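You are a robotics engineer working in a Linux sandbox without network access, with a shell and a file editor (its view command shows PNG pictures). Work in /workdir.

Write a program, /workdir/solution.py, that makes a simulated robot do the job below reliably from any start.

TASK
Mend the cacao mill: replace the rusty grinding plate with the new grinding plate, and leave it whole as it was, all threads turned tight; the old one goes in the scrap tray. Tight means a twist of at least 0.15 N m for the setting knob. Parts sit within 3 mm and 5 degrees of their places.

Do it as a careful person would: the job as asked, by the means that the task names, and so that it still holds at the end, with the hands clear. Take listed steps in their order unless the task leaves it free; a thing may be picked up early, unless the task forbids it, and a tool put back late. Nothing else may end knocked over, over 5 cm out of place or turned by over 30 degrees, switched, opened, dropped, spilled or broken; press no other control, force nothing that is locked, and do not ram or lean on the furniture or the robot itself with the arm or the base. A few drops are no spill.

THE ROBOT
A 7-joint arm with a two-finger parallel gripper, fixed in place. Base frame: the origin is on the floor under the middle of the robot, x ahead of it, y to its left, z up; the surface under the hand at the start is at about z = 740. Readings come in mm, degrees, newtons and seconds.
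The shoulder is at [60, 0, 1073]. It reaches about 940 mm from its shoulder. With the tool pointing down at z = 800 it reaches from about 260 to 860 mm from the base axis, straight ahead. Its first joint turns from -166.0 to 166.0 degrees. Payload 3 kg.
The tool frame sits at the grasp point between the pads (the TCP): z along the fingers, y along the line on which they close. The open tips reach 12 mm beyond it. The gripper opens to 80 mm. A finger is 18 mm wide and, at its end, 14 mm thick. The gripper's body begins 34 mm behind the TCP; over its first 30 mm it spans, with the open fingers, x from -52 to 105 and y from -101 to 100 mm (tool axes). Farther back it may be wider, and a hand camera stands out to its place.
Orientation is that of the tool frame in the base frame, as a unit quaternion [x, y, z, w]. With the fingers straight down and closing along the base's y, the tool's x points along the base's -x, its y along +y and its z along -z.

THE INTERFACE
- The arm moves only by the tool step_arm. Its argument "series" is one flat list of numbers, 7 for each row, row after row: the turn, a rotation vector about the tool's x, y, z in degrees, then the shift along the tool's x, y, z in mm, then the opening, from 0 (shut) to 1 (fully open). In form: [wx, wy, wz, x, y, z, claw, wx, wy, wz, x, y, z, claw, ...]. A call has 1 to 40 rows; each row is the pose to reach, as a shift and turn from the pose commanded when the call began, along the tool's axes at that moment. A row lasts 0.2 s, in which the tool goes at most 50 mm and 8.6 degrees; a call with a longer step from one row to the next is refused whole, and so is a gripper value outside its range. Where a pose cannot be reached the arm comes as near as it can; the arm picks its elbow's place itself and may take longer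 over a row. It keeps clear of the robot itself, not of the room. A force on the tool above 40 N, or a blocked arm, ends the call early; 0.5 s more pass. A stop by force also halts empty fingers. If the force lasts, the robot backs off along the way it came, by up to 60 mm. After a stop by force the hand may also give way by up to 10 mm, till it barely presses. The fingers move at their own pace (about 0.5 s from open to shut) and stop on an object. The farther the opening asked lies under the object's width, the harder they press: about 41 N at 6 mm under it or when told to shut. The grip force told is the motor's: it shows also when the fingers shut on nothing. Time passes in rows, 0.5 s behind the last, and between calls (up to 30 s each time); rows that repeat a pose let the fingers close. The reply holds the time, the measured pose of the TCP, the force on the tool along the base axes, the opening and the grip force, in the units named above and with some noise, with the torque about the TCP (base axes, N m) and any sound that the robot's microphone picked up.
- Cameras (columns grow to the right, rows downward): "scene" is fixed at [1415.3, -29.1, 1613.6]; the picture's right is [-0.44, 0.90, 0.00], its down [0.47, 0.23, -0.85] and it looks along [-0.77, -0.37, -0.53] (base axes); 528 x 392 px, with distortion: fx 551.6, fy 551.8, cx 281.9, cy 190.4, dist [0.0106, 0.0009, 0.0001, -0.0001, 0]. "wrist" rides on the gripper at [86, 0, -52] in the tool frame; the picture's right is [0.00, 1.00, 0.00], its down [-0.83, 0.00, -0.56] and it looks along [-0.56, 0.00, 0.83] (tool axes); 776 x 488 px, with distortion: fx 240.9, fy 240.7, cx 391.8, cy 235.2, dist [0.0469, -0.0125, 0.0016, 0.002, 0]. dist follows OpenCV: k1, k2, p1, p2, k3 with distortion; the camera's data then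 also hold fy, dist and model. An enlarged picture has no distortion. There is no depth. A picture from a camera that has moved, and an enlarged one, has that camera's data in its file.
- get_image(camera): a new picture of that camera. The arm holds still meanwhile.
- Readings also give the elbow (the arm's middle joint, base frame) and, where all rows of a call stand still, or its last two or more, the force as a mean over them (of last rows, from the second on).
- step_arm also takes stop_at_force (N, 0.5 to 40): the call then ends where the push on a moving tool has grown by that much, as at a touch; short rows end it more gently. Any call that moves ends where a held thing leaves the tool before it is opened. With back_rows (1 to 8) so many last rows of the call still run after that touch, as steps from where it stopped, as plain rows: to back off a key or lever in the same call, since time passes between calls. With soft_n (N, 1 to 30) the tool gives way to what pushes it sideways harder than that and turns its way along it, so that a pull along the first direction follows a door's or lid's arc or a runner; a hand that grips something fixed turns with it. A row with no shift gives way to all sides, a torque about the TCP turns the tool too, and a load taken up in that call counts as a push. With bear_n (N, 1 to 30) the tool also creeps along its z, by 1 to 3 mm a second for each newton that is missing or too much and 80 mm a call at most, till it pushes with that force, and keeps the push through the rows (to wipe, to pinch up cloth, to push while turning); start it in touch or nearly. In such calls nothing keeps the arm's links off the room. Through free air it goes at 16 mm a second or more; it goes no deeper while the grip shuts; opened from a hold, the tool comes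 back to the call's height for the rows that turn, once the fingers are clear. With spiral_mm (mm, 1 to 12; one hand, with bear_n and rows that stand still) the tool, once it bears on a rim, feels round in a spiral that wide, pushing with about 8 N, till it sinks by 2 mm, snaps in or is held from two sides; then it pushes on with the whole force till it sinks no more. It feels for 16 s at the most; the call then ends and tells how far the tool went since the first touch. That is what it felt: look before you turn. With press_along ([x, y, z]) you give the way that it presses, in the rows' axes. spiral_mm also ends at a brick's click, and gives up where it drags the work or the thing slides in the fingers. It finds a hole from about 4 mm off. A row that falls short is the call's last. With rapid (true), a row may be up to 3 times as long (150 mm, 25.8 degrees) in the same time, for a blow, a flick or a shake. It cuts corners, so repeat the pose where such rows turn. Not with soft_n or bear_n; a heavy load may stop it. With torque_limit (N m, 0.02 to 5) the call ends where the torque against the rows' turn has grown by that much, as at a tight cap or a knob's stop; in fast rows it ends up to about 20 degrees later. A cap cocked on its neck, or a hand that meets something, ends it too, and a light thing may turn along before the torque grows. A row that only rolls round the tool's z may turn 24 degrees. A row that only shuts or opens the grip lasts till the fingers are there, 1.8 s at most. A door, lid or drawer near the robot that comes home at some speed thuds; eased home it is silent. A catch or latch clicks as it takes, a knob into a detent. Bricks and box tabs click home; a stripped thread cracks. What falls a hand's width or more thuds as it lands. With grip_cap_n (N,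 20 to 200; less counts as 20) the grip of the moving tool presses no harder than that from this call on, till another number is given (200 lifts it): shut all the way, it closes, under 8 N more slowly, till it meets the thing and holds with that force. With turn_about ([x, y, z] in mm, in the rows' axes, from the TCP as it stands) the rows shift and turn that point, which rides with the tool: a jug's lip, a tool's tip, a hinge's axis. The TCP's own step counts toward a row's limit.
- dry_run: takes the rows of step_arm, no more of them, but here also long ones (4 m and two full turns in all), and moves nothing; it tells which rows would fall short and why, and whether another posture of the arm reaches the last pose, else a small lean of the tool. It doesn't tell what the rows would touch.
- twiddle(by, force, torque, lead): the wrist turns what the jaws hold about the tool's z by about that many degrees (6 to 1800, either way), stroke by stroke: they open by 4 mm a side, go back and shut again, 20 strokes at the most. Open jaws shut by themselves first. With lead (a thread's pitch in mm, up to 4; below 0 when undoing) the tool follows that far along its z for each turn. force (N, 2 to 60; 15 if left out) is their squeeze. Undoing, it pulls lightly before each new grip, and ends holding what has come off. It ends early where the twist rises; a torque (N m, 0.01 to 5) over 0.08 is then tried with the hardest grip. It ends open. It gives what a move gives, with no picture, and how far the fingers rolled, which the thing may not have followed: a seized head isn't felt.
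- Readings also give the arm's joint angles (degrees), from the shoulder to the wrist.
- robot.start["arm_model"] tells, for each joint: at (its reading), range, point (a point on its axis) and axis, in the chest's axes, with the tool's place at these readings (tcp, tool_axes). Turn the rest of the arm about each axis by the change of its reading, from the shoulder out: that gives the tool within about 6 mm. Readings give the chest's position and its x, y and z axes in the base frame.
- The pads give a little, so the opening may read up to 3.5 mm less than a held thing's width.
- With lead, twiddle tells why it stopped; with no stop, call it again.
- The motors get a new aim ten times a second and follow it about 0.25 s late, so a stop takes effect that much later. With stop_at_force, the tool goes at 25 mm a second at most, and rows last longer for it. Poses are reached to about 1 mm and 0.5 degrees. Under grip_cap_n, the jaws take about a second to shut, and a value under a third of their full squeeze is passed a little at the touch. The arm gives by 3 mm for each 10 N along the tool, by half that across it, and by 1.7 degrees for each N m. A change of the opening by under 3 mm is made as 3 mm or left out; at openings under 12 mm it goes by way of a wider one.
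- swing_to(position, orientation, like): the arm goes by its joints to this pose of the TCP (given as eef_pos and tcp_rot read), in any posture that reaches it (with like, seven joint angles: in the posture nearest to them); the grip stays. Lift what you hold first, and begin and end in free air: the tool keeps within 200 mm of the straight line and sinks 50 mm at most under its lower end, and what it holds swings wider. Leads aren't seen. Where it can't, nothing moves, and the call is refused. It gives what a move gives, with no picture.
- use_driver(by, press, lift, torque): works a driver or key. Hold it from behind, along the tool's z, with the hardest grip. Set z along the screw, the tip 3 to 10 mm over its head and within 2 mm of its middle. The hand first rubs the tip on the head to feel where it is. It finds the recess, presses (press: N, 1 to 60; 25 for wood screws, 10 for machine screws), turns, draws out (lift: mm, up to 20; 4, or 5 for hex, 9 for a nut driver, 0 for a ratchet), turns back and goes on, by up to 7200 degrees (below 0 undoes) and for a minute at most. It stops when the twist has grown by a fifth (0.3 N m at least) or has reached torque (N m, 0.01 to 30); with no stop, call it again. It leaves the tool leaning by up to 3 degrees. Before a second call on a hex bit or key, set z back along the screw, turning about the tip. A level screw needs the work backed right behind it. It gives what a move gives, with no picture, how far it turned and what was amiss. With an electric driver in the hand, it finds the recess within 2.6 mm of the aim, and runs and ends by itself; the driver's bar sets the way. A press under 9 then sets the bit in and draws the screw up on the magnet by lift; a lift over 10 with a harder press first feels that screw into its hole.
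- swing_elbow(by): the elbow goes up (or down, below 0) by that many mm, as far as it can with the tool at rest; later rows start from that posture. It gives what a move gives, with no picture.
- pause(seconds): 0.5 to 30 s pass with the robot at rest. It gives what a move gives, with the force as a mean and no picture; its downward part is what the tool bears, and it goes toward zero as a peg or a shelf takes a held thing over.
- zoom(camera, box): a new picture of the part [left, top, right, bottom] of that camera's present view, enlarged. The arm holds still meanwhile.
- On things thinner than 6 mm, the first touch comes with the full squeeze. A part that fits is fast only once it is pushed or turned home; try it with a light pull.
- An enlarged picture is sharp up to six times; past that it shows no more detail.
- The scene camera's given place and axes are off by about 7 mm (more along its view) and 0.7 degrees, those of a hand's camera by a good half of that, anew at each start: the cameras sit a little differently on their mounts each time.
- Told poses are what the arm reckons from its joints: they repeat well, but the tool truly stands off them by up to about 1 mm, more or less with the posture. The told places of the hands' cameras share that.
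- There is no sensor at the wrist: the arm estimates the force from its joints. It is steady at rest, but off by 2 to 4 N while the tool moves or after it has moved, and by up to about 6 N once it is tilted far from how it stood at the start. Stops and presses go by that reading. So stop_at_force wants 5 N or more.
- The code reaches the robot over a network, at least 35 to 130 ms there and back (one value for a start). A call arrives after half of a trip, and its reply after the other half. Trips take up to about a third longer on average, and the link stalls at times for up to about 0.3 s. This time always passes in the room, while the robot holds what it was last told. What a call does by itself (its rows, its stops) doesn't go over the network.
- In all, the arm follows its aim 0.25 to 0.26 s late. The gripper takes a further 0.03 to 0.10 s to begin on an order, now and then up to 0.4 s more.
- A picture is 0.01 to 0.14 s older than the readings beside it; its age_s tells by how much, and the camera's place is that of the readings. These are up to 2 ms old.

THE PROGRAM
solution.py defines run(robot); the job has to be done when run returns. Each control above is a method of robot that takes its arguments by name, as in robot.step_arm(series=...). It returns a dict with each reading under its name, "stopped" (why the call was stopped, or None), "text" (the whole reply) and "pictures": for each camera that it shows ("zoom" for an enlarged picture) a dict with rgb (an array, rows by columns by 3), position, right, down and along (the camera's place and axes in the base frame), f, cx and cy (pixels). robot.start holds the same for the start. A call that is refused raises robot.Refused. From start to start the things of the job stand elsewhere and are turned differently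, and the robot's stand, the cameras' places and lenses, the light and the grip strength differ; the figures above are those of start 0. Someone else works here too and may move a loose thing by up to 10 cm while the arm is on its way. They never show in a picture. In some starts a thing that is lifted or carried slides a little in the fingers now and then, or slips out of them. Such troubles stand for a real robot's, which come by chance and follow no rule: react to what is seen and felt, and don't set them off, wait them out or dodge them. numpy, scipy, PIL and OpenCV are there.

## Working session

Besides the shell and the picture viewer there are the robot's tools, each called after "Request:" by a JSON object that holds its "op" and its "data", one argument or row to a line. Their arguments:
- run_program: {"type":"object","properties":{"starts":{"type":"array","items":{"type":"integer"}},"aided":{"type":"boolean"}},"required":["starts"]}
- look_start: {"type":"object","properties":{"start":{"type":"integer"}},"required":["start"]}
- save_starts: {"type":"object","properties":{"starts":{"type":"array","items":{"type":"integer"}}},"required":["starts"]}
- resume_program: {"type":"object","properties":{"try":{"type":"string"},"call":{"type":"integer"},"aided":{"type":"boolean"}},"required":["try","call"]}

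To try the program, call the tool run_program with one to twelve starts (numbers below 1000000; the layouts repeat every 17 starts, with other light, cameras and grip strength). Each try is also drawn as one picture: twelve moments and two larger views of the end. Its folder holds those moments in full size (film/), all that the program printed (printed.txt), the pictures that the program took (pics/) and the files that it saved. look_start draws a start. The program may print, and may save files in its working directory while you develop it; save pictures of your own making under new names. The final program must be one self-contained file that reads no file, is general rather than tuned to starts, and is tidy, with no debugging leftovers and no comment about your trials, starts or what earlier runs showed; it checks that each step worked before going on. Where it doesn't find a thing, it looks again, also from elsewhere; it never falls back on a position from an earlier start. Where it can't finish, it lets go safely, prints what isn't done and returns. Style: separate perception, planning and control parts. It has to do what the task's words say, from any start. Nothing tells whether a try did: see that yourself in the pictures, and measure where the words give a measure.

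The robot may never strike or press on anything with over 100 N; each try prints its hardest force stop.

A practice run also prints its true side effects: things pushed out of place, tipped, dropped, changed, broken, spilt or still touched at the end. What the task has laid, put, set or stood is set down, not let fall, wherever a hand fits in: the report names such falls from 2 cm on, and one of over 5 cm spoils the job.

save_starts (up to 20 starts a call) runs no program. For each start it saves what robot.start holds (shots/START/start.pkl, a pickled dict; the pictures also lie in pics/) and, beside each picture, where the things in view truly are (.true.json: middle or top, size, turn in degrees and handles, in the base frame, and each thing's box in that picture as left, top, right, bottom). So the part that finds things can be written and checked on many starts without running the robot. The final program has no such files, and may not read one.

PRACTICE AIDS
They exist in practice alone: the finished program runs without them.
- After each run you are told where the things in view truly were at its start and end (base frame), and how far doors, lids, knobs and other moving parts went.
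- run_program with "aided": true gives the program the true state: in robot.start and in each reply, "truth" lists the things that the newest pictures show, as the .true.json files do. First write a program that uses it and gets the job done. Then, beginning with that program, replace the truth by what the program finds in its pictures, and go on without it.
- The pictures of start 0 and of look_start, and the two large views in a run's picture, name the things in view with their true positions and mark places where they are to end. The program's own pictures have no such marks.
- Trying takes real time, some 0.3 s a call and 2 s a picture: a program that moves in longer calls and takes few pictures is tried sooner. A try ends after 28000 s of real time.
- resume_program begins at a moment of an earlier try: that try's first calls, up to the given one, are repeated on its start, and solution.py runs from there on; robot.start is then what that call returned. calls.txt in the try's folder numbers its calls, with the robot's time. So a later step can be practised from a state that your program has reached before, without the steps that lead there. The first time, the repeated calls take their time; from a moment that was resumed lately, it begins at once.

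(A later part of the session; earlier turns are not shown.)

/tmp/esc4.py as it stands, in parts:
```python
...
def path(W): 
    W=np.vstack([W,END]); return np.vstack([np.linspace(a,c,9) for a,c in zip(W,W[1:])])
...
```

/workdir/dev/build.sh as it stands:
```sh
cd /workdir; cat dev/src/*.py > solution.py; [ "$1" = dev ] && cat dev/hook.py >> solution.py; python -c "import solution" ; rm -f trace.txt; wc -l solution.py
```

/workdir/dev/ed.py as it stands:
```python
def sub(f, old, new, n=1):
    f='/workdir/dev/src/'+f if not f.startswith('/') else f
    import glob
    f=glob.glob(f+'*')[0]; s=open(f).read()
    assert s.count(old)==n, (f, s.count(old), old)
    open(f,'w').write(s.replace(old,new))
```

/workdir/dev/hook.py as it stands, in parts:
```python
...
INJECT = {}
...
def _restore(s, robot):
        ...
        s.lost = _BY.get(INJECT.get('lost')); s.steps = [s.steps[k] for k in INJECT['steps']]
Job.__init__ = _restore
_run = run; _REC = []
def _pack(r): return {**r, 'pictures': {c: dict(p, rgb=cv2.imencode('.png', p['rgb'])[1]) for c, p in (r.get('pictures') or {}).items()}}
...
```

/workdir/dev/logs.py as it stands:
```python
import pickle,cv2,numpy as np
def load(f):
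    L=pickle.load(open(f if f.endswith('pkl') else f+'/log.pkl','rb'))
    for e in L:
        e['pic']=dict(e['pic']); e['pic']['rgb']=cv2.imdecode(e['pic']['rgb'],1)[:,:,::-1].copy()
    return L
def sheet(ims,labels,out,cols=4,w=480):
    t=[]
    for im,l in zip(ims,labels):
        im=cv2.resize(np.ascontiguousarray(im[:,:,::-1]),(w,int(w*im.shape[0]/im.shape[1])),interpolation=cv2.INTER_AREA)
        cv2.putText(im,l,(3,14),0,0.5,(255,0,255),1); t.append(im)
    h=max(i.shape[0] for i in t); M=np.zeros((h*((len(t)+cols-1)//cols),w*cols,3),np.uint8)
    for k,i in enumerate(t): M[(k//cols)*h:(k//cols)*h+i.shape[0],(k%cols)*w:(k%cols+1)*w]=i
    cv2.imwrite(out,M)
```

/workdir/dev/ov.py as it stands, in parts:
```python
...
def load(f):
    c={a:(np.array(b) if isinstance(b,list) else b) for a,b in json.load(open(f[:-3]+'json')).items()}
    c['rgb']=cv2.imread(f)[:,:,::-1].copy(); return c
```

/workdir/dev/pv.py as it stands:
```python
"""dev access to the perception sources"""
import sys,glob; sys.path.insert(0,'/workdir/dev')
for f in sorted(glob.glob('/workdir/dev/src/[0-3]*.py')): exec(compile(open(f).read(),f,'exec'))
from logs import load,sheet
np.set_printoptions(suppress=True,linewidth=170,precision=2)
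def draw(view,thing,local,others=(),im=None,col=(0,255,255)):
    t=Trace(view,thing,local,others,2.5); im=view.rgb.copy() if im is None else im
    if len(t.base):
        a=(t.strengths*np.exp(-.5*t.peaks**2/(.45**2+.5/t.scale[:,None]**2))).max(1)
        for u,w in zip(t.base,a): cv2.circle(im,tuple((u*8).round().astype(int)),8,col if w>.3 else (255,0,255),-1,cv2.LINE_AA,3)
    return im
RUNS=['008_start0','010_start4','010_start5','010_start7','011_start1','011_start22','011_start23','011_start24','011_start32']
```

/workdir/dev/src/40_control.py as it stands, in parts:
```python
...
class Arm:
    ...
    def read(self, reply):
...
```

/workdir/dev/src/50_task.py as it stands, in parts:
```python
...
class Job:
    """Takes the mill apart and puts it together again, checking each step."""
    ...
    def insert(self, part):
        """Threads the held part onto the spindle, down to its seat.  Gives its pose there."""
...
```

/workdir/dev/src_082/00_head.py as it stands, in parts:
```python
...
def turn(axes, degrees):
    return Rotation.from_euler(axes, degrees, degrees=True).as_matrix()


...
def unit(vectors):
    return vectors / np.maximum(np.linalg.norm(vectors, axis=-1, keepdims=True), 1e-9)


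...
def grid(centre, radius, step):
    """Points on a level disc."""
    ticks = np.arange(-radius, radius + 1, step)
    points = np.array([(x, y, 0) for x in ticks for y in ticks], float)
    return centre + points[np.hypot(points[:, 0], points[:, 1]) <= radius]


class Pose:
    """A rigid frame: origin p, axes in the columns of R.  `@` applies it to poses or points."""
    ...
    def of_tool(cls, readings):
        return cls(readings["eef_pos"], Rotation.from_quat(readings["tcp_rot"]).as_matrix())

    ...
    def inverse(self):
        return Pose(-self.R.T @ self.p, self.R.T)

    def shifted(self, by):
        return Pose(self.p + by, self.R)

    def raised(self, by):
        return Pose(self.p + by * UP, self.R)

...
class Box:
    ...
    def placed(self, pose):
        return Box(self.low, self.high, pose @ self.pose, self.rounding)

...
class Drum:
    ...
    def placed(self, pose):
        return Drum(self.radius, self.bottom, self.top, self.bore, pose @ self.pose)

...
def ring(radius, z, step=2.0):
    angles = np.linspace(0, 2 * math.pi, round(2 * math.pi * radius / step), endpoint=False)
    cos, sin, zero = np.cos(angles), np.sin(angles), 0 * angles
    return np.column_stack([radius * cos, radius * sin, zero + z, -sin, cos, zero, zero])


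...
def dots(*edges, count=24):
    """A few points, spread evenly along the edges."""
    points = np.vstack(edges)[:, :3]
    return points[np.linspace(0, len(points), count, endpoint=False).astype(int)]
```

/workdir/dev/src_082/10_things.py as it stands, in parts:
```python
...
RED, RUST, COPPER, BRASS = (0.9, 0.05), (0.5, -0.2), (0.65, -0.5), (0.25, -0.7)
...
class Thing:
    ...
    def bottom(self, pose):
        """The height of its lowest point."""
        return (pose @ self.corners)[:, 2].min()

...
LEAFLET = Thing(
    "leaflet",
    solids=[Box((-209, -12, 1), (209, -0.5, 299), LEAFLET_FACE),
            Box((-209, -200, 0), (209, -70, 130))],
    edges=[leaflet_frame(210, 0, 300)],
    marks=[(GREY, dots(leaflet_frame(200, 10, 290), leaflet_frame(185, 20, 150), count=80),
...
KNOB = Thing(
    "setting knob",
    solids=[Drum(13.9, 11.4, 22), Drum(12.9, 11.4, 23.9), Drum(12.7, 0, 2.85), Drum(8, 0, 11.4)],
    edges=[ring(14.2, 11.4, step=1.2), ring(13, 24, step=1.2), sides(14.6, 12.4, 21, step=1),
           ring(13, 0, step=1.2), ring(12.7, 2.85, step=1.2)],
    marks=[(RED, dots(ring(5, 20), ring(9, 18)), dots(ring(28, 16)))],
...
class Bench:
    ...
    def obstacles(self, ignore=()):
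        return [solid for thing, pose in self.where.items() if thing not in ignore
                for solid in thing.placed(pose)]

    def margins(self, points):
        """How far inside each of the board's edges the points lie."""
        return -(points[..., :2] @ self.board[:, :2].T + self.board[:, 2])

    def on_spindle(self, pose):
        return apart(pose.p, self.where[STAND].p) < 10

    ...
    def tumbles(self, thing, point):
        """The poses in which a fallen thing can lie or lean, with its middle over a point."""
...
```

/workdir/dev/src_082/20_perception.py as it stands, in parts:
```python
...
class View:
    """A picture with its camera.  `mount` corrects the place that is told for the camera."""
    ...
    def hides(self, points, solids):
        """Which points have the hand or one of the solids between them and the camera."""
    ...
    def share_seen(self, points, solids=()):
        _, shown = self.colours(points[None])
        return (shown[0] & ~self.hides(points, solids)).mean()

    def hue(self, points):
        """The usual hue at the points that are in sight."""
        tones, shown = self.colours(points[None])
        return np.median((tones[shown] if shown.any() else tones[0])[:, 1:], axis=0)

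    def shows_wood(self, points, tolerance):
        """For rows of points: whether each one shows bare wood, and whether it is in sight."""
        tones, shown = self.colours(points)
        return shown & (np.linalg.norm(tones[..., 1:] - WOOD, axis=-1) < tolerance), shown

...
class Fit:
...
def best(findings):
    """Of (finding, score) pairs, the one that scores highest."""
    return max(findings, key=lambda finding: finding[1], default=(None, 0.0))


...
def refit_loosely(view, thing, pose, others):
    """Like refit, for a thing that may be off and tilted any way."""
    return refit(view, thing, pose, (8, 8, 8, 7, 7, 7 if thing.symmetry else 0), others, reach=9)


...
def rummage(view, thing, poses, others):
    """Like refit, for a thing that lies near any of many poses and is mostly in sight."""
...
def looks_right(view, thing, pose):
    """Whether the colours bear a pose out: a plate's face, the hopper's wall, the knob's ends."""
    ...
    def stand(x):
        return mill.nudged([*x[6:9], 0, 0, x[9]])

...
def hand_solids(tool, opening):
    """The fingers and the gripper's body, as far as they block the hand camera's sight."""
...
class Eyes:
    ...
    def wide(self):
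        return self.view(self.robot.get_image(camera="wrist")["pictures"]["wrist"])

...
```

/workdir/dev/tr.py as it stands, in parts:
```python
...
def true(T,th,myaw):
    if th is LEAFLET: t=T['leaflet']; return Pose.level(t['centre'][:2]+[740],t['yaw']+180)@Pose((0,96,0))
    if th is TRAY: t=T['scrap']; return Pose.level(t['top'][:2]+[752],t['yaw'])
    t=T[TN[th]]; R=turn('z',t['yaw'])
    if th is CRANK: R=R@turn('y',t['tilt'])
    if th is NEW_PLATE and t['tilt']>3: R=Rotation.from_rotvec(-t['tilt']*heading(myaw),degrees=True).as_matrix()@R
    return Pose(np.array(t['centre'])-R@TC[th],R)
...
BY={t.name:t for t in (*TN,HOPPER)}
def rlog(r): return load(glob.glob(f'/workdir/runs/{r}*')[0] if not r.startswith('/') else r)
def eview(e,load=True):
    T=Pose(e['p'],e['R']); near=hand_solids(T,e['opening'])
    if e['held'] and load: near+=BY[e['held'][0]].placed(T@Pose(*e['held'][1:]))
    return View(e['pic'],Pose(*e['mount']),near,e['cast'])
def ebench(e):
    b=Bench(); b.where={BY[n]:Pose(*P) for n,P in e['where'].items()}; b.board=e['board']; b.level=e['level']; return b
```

View /tmp/m2.png

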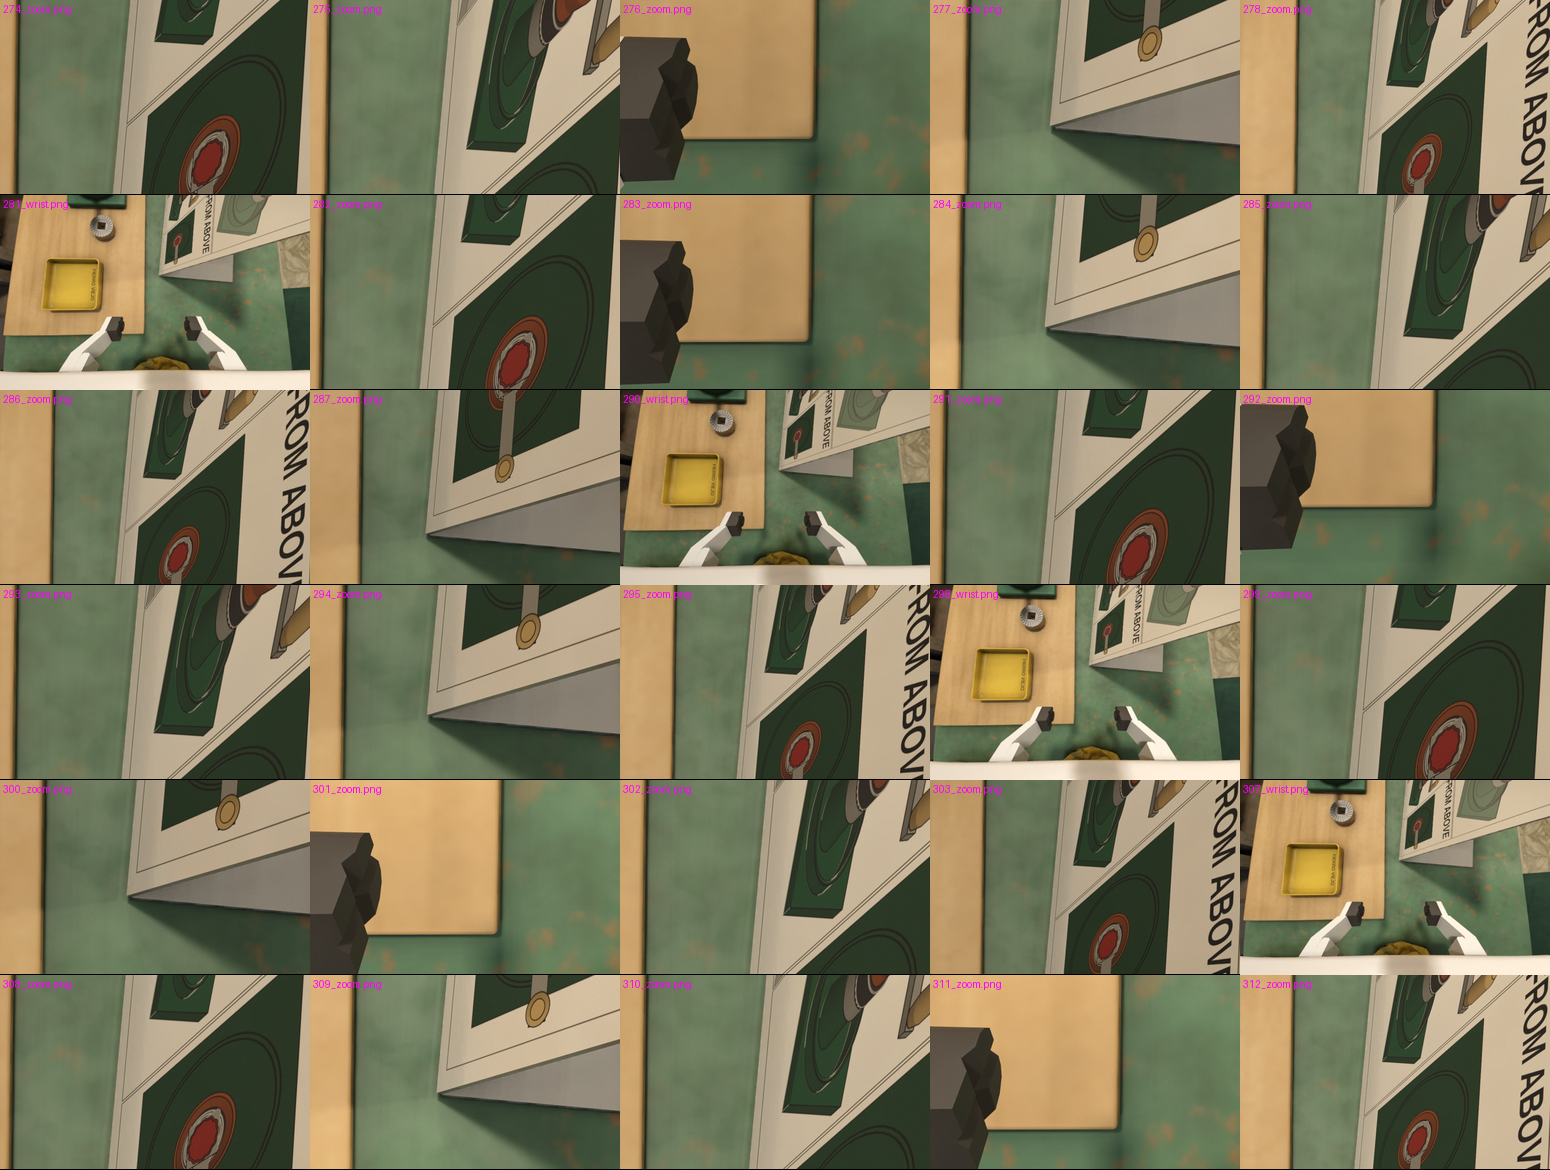

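```bash
cd /workdir; cat > /tmp/fp.py <<'E'
import sys; sys.path.insert(0,'/workdir/dev')
from tr import *
from PIL import Image
import os
BY[LEAFLET.name]=LEAFLET
st,rec=pickle.load(open('runs/085_start644/rec.pkl','rb')); L=load('runs/085_start644')
e=[e for e in L if e['held'] and e['held'][0]==KNOB.name][0]; b=ebench(e); mount=Pose(*e['mount']); cast=e['cast']
print('leaflet',b.where[LEAFLET].p,b.where[LEAFLET].yaw,'true',true(L[-1]['truth'] or {'leaflet':dict(centre=[651,-744,873],yaw=175)},LEAFLET,0).p)
lens=View(dict(st['pictures']['wrist'],rgb=np.zeros((488,776,3),np.uint8))); told=Pose.of_tool(st).inverse()@lens.camera
def pic(n,kind):
    j=json.load(open(f'runs/084_start644/pics/{n}_{kind}.json')); j['rgb']=np.array(Image.open(f'runs/084_start644/pics/{n}_{kind}.png').convert('RGB')); return j
ims=[]
for w,z in ((173,179),(183,189),(281,286),(290,295),(307,312)):
    tool=View(pic(w,'wrist')).camera@told.inverse(); near=hand_solids(tool,66)
    v=View(pic(z,'zoom'),mount,near,cast)
    ray=v.camera.R@np.r_[(v.size/2-v.centre)/v.focal,1]; g=v.camera.p+ray*(765-v.camera.p[2])/ray[2]; g[2]=752
    others=b.obstacles()
    pose,sup=rummage(v,KNOB,b.tumbles(KNOB,g),others)
    print(z,g,pose and (pose.p,pose.tilt,b.where[LEAFLET].inverse()@(pose@KNOB.middle),v.share_seen(pose@dots(*KNOB.edges,count=60),others),v.hue(pose@dots(ring(9,12))),b.margins(pose.p).min()),sup)
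    ims.append(draw(v,KNOB,v.camera.inverse()@pose,others) if pose else v.rgb)
ims.append(ims[0]*0)
Image.fromarray(np.vstack([np.hstack(ims[:3]),np.hstack(ims[3:])])).resize((1552,650)).save('/tmp/m3.png')
E
python /tmp/fp.py
```

```text
leaflet [ 657.85 -648.86  741.98] -4.936249729710727 true [ 659.37 -648.37  740.  ]
179 [ 212.   -318.81  752.  ] (array([ 210.35, -331.9 ,  776.48]), 144.3588323289813, array([-466.17,  278.25,   19.77]), np.float64(1.0), array([ 0.06, -0.09], dtype=float32), np.float64(-98.08237063236555)) 0.588803095434698
189 [ 242.58 -453.4   752.  ] (array([ 247.92, -459.22,  755.78]), 93.10040242408549, array([-436.55,  152.24,   10.41]), np.float64(0.36666666666666664), array([-0.14, -0.27], dtype=float32), np.float64(-59.74722701403957)) 0.3219009761379763
286 [ 580.58 -661.8   752.  ] (array([ 561.98, -639.79,  758.04]), 89.48326321331818, array([-96.27, -10.87,  16.37]), np.float64(0.5833333333333334), array([ 0.05, -0.08], dtype=float32), np.float64(-48.16939284366947)) 0.5188651829381881
295 [ 580.54 -660.78  752.  ] (array([ 556.2 , -639.26,  759.06]), 89.50907798395843, array([-102.08,  -10.82,   17.39]), np.float64(0.5833333333333334), array([ 0.04, -0.08], dtype=float32), np.float64(-47.67045888246139)) 0.5326749289673242
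312 [ 580.   -662.27  752.  ] (array([ 597.96, -643.06,  758.5 ]), 89.57909227712491, array([-60.19, -11.02,  16.81]), np.float64(0.5833333333333334), array([ 0.05, -0.08], dtype=float32), np.float64(-51.21204468791586)) 0.48782460205196776
```

View /tmp/m3.png

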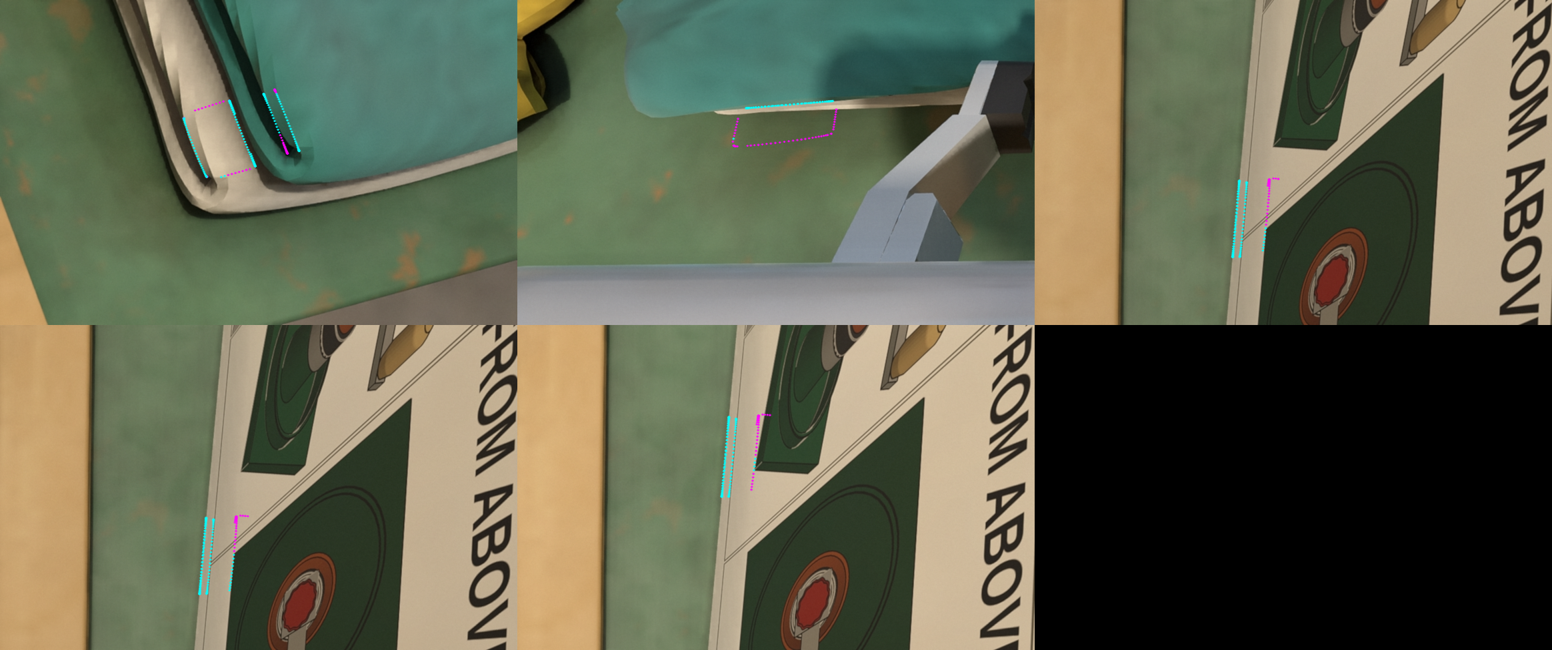

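```bash
cd /workdir; cat dev/tfall.py; cat dev/logs.py; cat dev/inject.py; grep -c "fallen.*setting knob" runs/*/trace.txt | grep -v ":0"
```

```text
from tr import *
import time
from multiprocessing import Pool
BY[LEAFLET.name]=LEAFLET
CASES={'035':KNOB,'036':KNOB,'037':KNOB,'038':KNOB,'039':CRANK,'040':CRANK,'041':CRANK,'042':CRANK,'043':OLD_PLATE,'045':OLD_PLATE}
ALL=dict(CASES,**{'0%d'%k:TOPPLED for k in range(26,35)})
TN[TOPPLED]='copper hopper'; TC[TOPPLED]=TC[HOPPER]
def one(a):
    r,k=a; th=ALL[r]; L=rlog(r); e=L[k]; w=L[k-1]; t=e['truth'][TN[th]]; c=np.array(t['centre'],float); b=ebench(e); others=b.obstacles()
    v=eview(w); G=[]
    for bl in th.blobs or RUNNER.blobs:
        G.append([(g,s) for g,s in spot(v,blob(*bl),grid(np.r_[b.where[STAND].p[:2],b.level],260,5),count=12) if not v.hides(g.p[None]+15*UP,others)[0]][:4])
    g=min((g for gs in G for g,_ in gs),key=lambda g:apart(g.p,c)+30*b.on_spindle(g))
    up=None
    if th is not TOPPLED:
        ey=Eyes.__new__(Eyes); ey.bench=b; ey.close=lambda *a,**k: eview(e); ey.accept=lambda v,t,p,s,l:(round(s,2))
        gs=[x for x,_ in spot(v,th.marks,grid(np.r_[c[:2],b.level],60,5),range(0,360,10) if th is CRANK else (0,))][:1]
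        up=[ey.measure(th,b.rests(th,x),12,any_turn=True) for x in gs]
    v=eview(e); t0=time.time()
    p,s=rummage(v,th,b.tumbles(th,g.p),others)
    if th is TOPPLED: up=round(rummage(v,RUNNER,b.tumbles(RUNNER,g.p),others)[1],2)
    ds=[[round(apart(g.p,c)) for g,s in gs] for gs in G]
    return f"{r} #{k} {th.name[:7]} up {up} spots {ds} err {(p@TC[th]-c).round()} tilt {p.tilt:.0f}/{t['tilt']} sup {s:.2f} {time.time()-t0:.0f}s", draw(v,th,v.camera.inverse()@p,others)
if __name__=='__main__':
    with Pool(2) as P: res=P.map(one,[(r,k) for r in (sys.argv[1:] or CASES) for k in (2,4,6)],1)
    print('\n'.join(r[0] for r in res)); sheet([r[1] for r in res],[r[0][:7] for r in res],'/tmp/a.png',3 if len(res)<13 else 6,500 if len(res)<13 else 300)
import pickle,cv2,numpy as np
def load(f):
    L=pickle.load(open(f if f.endswith('pkl') else f+'/log.pkl','rb'))
    for e in L:
        e['pic']=dict(e['pic']); e['pic']['rgb']=cv2.imdecode(e['pic']['rgb'],1)[:,:,::-1].copy()
    return L
def sheet(ims,labels,out,cols=4,w=480):
    t=[]
    for im,l in zip(ims,labels):
        im=cv2.resize(np.ascontiguousarray(im[:,:,::-1]),(w,int(w*im.shape[0]/im.shape[1])),interpolation=cv2.INTER_AREA)
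        cv2.putText(im,l,(3,14),0,0.5,(255,0,255),1); t.append(im)
    h=max(i.shape[0] for i in t); M=np.zeros((h*((len(t)+cols-1)//cols),w*cols,3),np.uint8)
    for k,i in enumerate(t): M[(k//cols)*h:(k//cols)*h+i.shape[0],(k%cols)*w:(k%cols+1)*w]=i
    cv2.imwrite(out,M)
"""dev build with a logged state and test drops:  inject.py "dict(run=..., entry=..., steps=(a,b), lost=..., drops=[(name, skip, radius)])" """
import sys,os,pickle,glob,base64,numpy as np
os.system('sh /workdir/dev/build.sh dev'); c=eval(sys.argv[1])
if 'run' in c:
    d=glob.glob(f"/workdir/runs/{c['run']}*")[0]; L=pickle.load(open(d+'/log.pkl','rb')); e=L[c['entry']]
    st=pickle.load(open(f"/workdir/shots/{d.split('start')[-1]}/start.pkl",'rb')); w=dict(st['pictures']['wrist']); w.pop('rgb'); st['pictures']={'wrist':w}; st.pop('truth',0)
    f=next(x for x in L if x['board'] is not None and x['held'] is None and 'new plate' in x['where'])['where']
    yaw=lambda R:np.degrees(np.arctan2(R[1,0],R[0,0]))
    c.update(entry={k:v for k,v in e.items() if k not in('pic','truth')},start=st,crank_turn=yaw(f['crank'][1])-yaw(f["mill's stand"][1])+0.7)
open('/workdir/solution.py','a').write("import base64\nINJECT.update(pickle.loads(base64.b64decode(%r)))\n"%base64.b64encode(pickle.dumps(c)))
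runs/048_start115/trace.txt:7
runs/049_start115/trace.txt:20
runs/050_start115/trace.txt:97
runs/051_start115/trace.txt:5
runs/057_start115/trace.txt:1
runs/063_start515/trace.txt:6
runs/063_start518/trace.txt:9
runs/063_start520/trace.txt:3
```

```bash
cd /workdir; cat > /tmp/kh.py <<'E'
import sys; sys.path.insert(0,'/workdir/dev')
from tr import *
BY[LEAFLET.name]=LEAFLET
ims=[];lab=[]
for r in ('048','049','050','051','057','063_start515','063_start518','063_start520','021_start113'):
    try: L=rlog(r)
    except Exception as x: print(r,x); continue
    for k,(e,n) in enumerate(zip(L,L[1:])):
        if 'where' not in n: break
        a,c=e['where'].get(KNOB.name),n['where'].get(KNOB.name)
        if c is None or (a is not None and np.allclose(a[0],c[0])): continue
        P=Pose(*c)
        if P.tilt<10 or e['pic']['f']<300: continue
        v=eview(e); t=e['truth'].get('setting knob'); facing=P.R[:,2]@unit(v.camera.p-P.p)
        h=v.hue(P@dots(ring(6,18)))
        print(r,k,'tilt %.0f facing %.2f'%(P.tilt,facing),'head',h,'err',t and (P@(0,0,12)-t['centre']).round())
        ims.append(draw(v,KNOB,v.camera.inverse()@P)); lab.append('%s %d f%.2f r%.2f'%(r[-3:],k,facing,h[0]))
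for r in ('035','036','037','038'):
    L=rlog(r)
    for k in (2,4,6):
        e=L[k]; b=ebench(e); v=eview(e); c=np.array(e['truth']['setting knob']['centre'],float)
        P,s=rummage(v,KNOB,b.tumbles(KNOB,np.r_[c[:2],752]),b.obstacles()); facing=P.R[:,2]@unit(v.camera.p-P.p); h=v.hue(P@dots(ring(6,18)))
        print(r,k,'tilt %.0f facing %.2f'%(P.tilt,facing),'head',h,'err',(P@(0,0,12)-c).round(),round(s,2))
        ims.append(draw(v,KNOB,v.camera.inverse()@P)); lab.append('%s %d f%.2f r%.2f'%(r[-3:],k,facing,h[0]))
sheet(ims[:48],lab,'/tmp/a.png',8,200)
E
python /tmp/kh.py
```

```text
049 17 tilt 174 facing -1.00 head [ 0.45 -0.05] err [1. 0. 6.]
049 18 tilt 174 facing -1.00 head [ 0.41 -0.05] err [1. 1. 4.]
049 28 tilt 90 facing 0.92 head [ 0.81 -0.24] err [-1. -1.  1.]
049 29 tilt 90 facing 0.93 head [ 0.8  -0.24] err [-2. -1.  1.]
049 30 tilt 90 facing 1.00 head [ 0.48 -0.26] err [-7. -1.  1.]
049 31 tilt 90 facing 0.91 head [ 0.81 -0.25] err [-2. -1.  1.]
049 32 tilt 90 facing 0.93 head [ 0.8  -0.23] err [-2. -1.  1.]
049 39 tilt 90 facing 0.92 head [ 0.82 -0.24] err [-1. -1.  1.]
049 40 tilt 90 facing 0.93 head [ 0.8  -0.24] err [-2. -1.  1.]
049 41 tilt 90 facing 1.00 head [ 0.49 -0.26] err [-8. -1.  1.]
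049 42 tilt 90 facing 0.91 head [ 0.82 -0.25] err [-2. -1.  1.]
049 43 tilt 90 facing 0.93 head [ 0.8  -0.23] err [-2. -1.  1.]
050 [Errno 2] No such file or directory: '/workdir/runs/050_start115/log.pkl'
051 6 tilt 90 facing 0.23 head [ 0.71 -0.11] err [2. 0. 1.]
051 16 tilt 12 facing 1.00 head [ 0.92 -0.09] err [ 0. -0.  2.]
063_start515 [Errno 2] No such file or directory: '/workdir/runs/063_start515/log.pkl'
063_start518 [Errno 2] No such file or directory: '/workdir/runs/063_start518/log.pkl'
063_start520 [Errno 2] No such file or directory: '/workdir/runs/063_start520/log.pkl'
021_start113 [Errno 2] No such file or directory: '/workdir/runs/021_start113/log.pkl'
035 2 tilt 175 facing -1.00 head [ 0.2 -0.7] err [-1.  0. -1.] 0.74
035 4 tilt 178 facing -1.00 head [ 0.31 -0.82] err [-1.  0.  6.] 0.67
035 6 tilt 176 facing -1.00 head [ 0.17 -0.6 ] err [ 0.  0. -2.] 0.76
036 2 tilt 4 facing 0.99 head [ 0.5  -0.07] err [ 1. -1.  6.] 0.66
036 4 tilt 0 facing 0.93 head [ 0.49 -0.07] err [-1. -0.  2.] 0.66
036 6 tilt 5 facing 0.99 head [ 0.47 -0.06] err [-0.  0.  5.] 0.66
037 2 tilt 90 facing 0.36 head [ 0.82 -0.16] err [ 0. -0.  0.] 0.68
037 4 tilt 89 facing -0.01 head [ 0.81 -0.09] err [ 0. -1.  0.] 0.6
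037 6 tilt 87 facing 0.09 head [ 0.57 -0.07] err [ 1. -1.  0.] 0.55
038 2 tilt 90 facing 0.10 head [ 0.73 -0.12] err [-0. -1. -0.] 0.62
038 4 tilt 89 facing -0.00 head [ 0.76 -0.1 ] err [-0. -1.  0.] 0.61
038 6 tilt 90 facing -0.33 head [ 0.8  -0.11] err [-0. -1.  1.] 0.56
```

View /tmp/a.png

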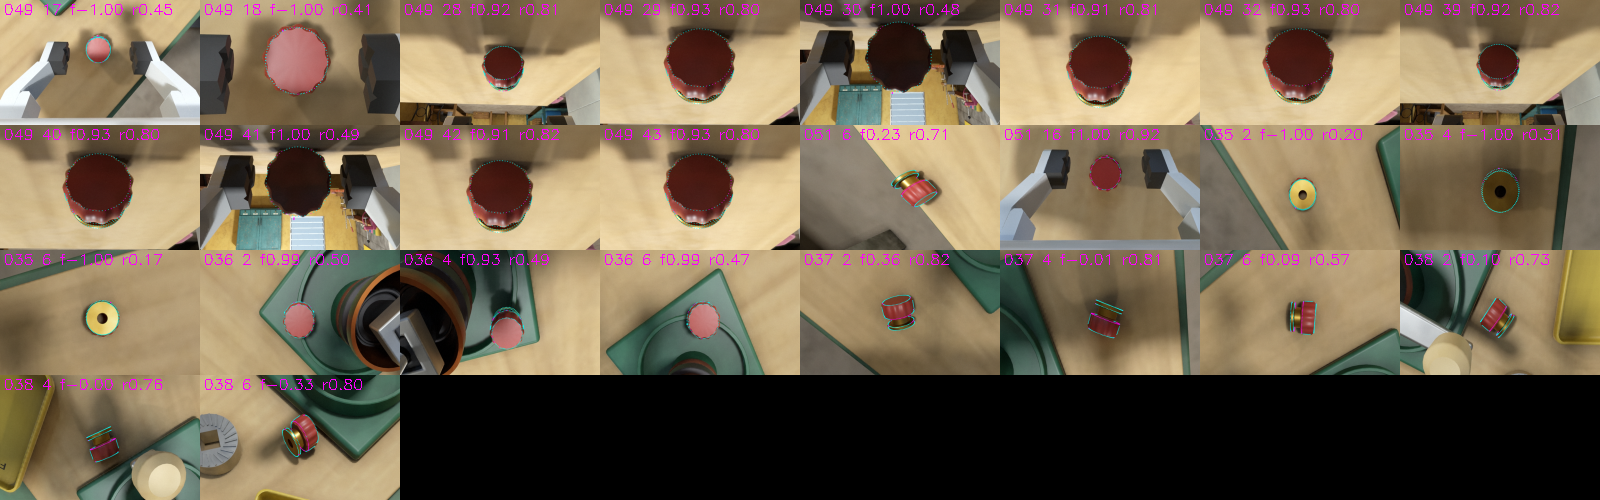

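```bash
cd /workdir; python - <<'E'
import sys; sys.path.insert(0,'/workdir/dev')
from ed import sub
sub('20','''    """Whether the colours bear a pose out: a plate's face, the hopper's wall, the knob's ends."""''',
'''    """Whether the colours bear a pose out: a plate's face, the hopper's wall, the knob's parts."""''')
sub('20','''    facing = pose.R[:, 2] @ unit(view.camera.p - pose.p)
    if thing is KNOB and abs(facing) > 0.5:
        end =''','''    if thing is KNOB:
        facing = pose.R[:, 2] @ unit(view.camera.p - pose.p)
        if abs(facing) < 0.5:       # side-on, any few parallel lines would suit its outline
            return view.hue(pose @ dots(ring(6, 18)))[0] > RED[0] / 3
        end =''')
sub('20','''        """Whether the board is free where the part is to stand."""
        bench, view = self.bench, self.wide()
''','''        """Whether the board is free where the held part is to stand, as far as that is in sight."""
        bench, view = self.bench, self.wide()
        view.hand_mask = cv2.dilate(view.hand_mask, np.ones((15, 15)))  # the part may have slid
''')
sub('20','''        return (shown & ~wood).sum() <= 0.1 * shown.sum()''','''        return (shown & ~wood).sum() <= 4 + 0.1 * shown.sum()''')
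E
cat > /tmp/bare2.py <<'E'
import sys; sys.path.insert(0,'/workdir/dev')
from tr import *
from PIL import Image
BY[LEAFLET.name]=LEAFLET
def counts(v,b,part,pose,grow):
    if grow: v.hand_mask=cv2.dilate(v.hand_mask,np.ones((15,15)))
    pts=np.vstack([grid(pose@(x,y,0),r+15,5) for x,y,r in part.footprint]); wood,shown=v.shows_wood(pts[None],.15)
    shown&=~v.hides(pts,b.obstacles())&(b.margins(pts).min(axis=-1)>6); return int((shown&~wood).sum()),int(shown.sum()),len(pts)
st,rec=pickle.load(open('runs/085_start643/rec.pkl','rb')); L=load('runs/085_start643')
for e in L:
    if e['held'] and e['pic']['f']<300:
        part=BY[e['held'][0]]; P=Pose(e['p'],e['R'])@Pose(*e['held'][1:]); b=ebench(e)
        if b.on_spindle(P): continue
        P=P.raised(b.level-part.bottom(P)); print(part.name,counts(eview(e),b,part,P,0),counts(eview(e),b,part,P,1))
e=L[-1]; b=ebench(e); b.where.pop(KNOB); mount=Pose(*e['mount']); cast=e['cast']
lens=View(dict(st['pictures']['wrist'],rgb=np.zeros((488,776,3),np.uint8))); told=Pose.of_tool(st).inverse()@lens.camera
def pic(n,kind):
    j=json.load(open(f'runs/084_start643/pics/{n}_{kind}.json')); j['rgb']=np.array(Image.open(f'runs/084_start643/pics/{n}_{kind}.png').convert('RGB')); return j
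tool=View(pic(423,'wrist')).camera@told.inverse(); v=View(pic(424,'zoom'),mount,hand_solids(tool,28),cast)
cands=[tool@Pose(R=turn('y',a))@Pose((0,0,-h)) for a in range(0,360,10) for h in (12,19)]
P,s=best(refit_loosely(v,KNOB,c,[]) for c in cands if looks_right(v,KNOB,c)); hold=tool.inverse()@P; print('hold',hold.p,P.tilt,s)
for n in (376,378,380,382,385,388):
    j=pic(n,'wrist'); tool=View(j).camera@told.inverse(); out=[]
    for slide in ((0,0,0),(2,0,0),(-2,0,0),(0,0,2),(0,0,-2),(3,0,3),(-3,0,-3)):
        at=tool@hold.shifted(slide); mk=lambda: View(j,mount,hand_solids(tool,28)+KNOB.placed(at),cast); pl=at.raised(b.level-KNOB.bottom(at))
        out.append('%s>%s'%(counts(mk(),b,KNOB,pl,0)[:2],counts(mk(),b,KNOB,pl,1)[:2]))
    print(n,*out)
E
python /tmp/bare2.py; sed -i 's/Image.fromarray.*//' /tmp/fp.py; python /tmp/fp.py | cut -c1-250; python dev/tfall.py 035 036 037 038
```

```text
setting knob (0, 113, 113) (0, 107, 113)
crank (0, 87, 370) (0, 64, 370)
crank (0, 87, 370) (0, 65, 370)
runner (0, 135, 253) (0, 107, 253)
new plate (0, 203, 230) (0, 186, 230)
crank (0, 67, 370) (0, 53, 370)
hold [-18.34   0.43  -8.63] 75.35089727352522 0.7035388752975527
376 (6, 19)>(0, 3) (4, 17)>(0, 3) (5, 16)>(0, 3) (7, 18)>(0, 2) (3, 14)>(0, 3) (6, 16)>(1, 3) (10, 15)>(2, 5)
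378 (3, 16)>(0, 4) (5, 16)>(0, 4) (4, 18)>(0, 4) (8, 19)>(0, 3) (2, 15)>(0, 4) (8, 18)>(0, 2) (9, 19)>(1, 6)
380 (4, 19)>(0, 3) (4, 17)>(0, 3) (2, 18)>(0, 4) (6, 18)>(0, 3) (3, 17)>(0, 3) (6, 17)>(2, 3) (9, 19)>(1, 5)
382 (6, 18)>(0, 3) (4, 17)>(0, 3) (3, 16)>(0, 3) (7, 18)>(0, 2) (3, 15)>(0, 3) (6, 16)>(1, 3) (8, 17)>(2, 6)
385 (4, 18)>(0, 3) (3, 17)>(0, 3) (2, 17)>(0, 3) (6, 18)>(0, 2) (3, 16)>(0, 3) (6, 16)>(1, 3) (9, 17)>(1, 5)
388 (2, 16)>(0, 4) (4, 16)>(0, 4) (5, 19)>(0, 4) (8, 19)>(0, 3) (3, 16)>(0, 4) (9, 18)>(0, 2) (9, 19)>(1, 6)
leaflet [ 657.85 -648.86  741.98] -4.936249729710727 true [ 659.37 -648.37  740.  ]
179 [ 212.   -318.81  752.  ] (array([ 210.84, -311.84,  755.22]), 53.534763545723386, array([-465.02,  295.35,   15.01]), np.float64(1.0), array([ 0.05, -0.09], dtype=float32), np.float64(-97.71924662381164)) 0.2983141965414498
189 [ 242.58 -453.4   752.  ] (array([ 236.45, -446.65,  744.3 ]), 13.47894299497951, array([-436.99,  168.2 ,   10.91]), np.float64(0.2833333333333333), array([-0.14, -0.27], dtype=float32), np.float64(-71.2841322174408)) 0.28215497864046674
286 [ 580.58 -661.8   752.  ] (array([ 581.35, -654.13,  741.32]), 13.880420445082978, array([-78.31, -12.96,  11.18]), np.float64(0.3333333333333333), array([ 0.05, -0.08], dtype=float32), np.float64(-62.388347581722996)) 0.20934136893063546
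295 [ 580.54 -660.78  752.  ] (array([ 586.69, -654.6 ,  743.65]), 13.17449488559873, array([-72.8 , -12.89,  13.54]), np.float64(0.35), array([ 0.05, -0.08], dtype=float32), np.float64(-62.82588397626375)) 0.19608866619424448
312 [ 580.   -662.27  752.  ] (array([ 579.4 , -654.06,  739.84]), 15.129888105997123, array([-80.6 , -12.95,   9.63]), np.float64(0.2833333333333333), array([ 0.05, -0.08], dtype=float32), np.float64(-62.33003537106117)) 0.20389939260733916
035 #2 setting up [None] spots [[397, 103, 123, 196], [4, 385, 320, 344]] err [-1.  0. -1.] tilt 174/180 sup 0.75 6s
035 #4 setting up [None] spots [[250, 193, 372, 253], [3, 255, 178, 336]] err [-1.  0.  6.] tilt 178/180 sup 0.67 7s
035 #6 setting up [None] spots [[301, 251, 253, 129], [114, 8, 256, 78]] err [-0.  0. -2.] tilt 176/180 sup 0.77 7s
036 #2 setting up [<pv.Pose object at 0x7f0fbebbcd70>] spots [[5, 210, 89, 201], [246, 201, 229, 181]] err [ 1. -1.  6.] tilt 3/0 sup 0.66 6s
036 #4 setting up [None] spots [[146, 270, 256, 280], [154, 163, 162, 257]] err [ -56. -150.  -26.] tilt 0/0 sup 0.00 1s
036 #6 setting up [None] spots [[5, 320, 203, 142], [242, 179, 163, 267]] err [ 1. -1.  3.] tilt 5/0 sup 0.66 6s
037 #2 setting up [None] spots [[4, 255, 118, 145], [268, 281, 196, 299]] err [ 0. -0.  0.] tilt 90/90 sup 0.68 6s
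037 #4 setting up [None] spots [[10, 244, 185, 119], [227, 232, 355, 30]] err [ 0. -1.  0.] tilt 89/90 sup 0.60 6s
037 #6 setting up [None] spots [[6, 268, 289, 176], [13]] err [ 1. -1.  0.] tilt 87/90 sup 0.55 6s
038 #2 setting up [None] spots [[6, 133, 149, 153], [73, 158, 14, 74]] err [-0. -1. -0.] tilt 90/90 sup 0.62 6s
038 #4 setting up [None] spots [[6, 211, 220, 90], [117, 172, 139, 231]] err [-0. -1.  0.] tilt 89/90 sup 0.61 6s
038 #6 setting up [None] spots [[17, 215, 222, 235], [6, 112, 71, 90]] err [-0. -1.  1.] tilt 90/90 sup 0.56 6s
```

```bash
cd /workdir; python - <<'E'
s=open('dev/hook.py').read()
old="Job.__init__ = _restore\n"
new="""def _only(s, robot):
    _restore(s, robot)
    if 'only' in INJECT: s.steps = [s.steps[k] for k in INJECT['only']]
Job.__init__ = _only
"""
assert s.count(old)==1; open('dev/hook.py','w').write(s.replace(old,new))
E
python dev/inject.py "dict(only=(0,1,8), drops=[('setting knob',0,110)])"
```

```text
2377 solution.py
```

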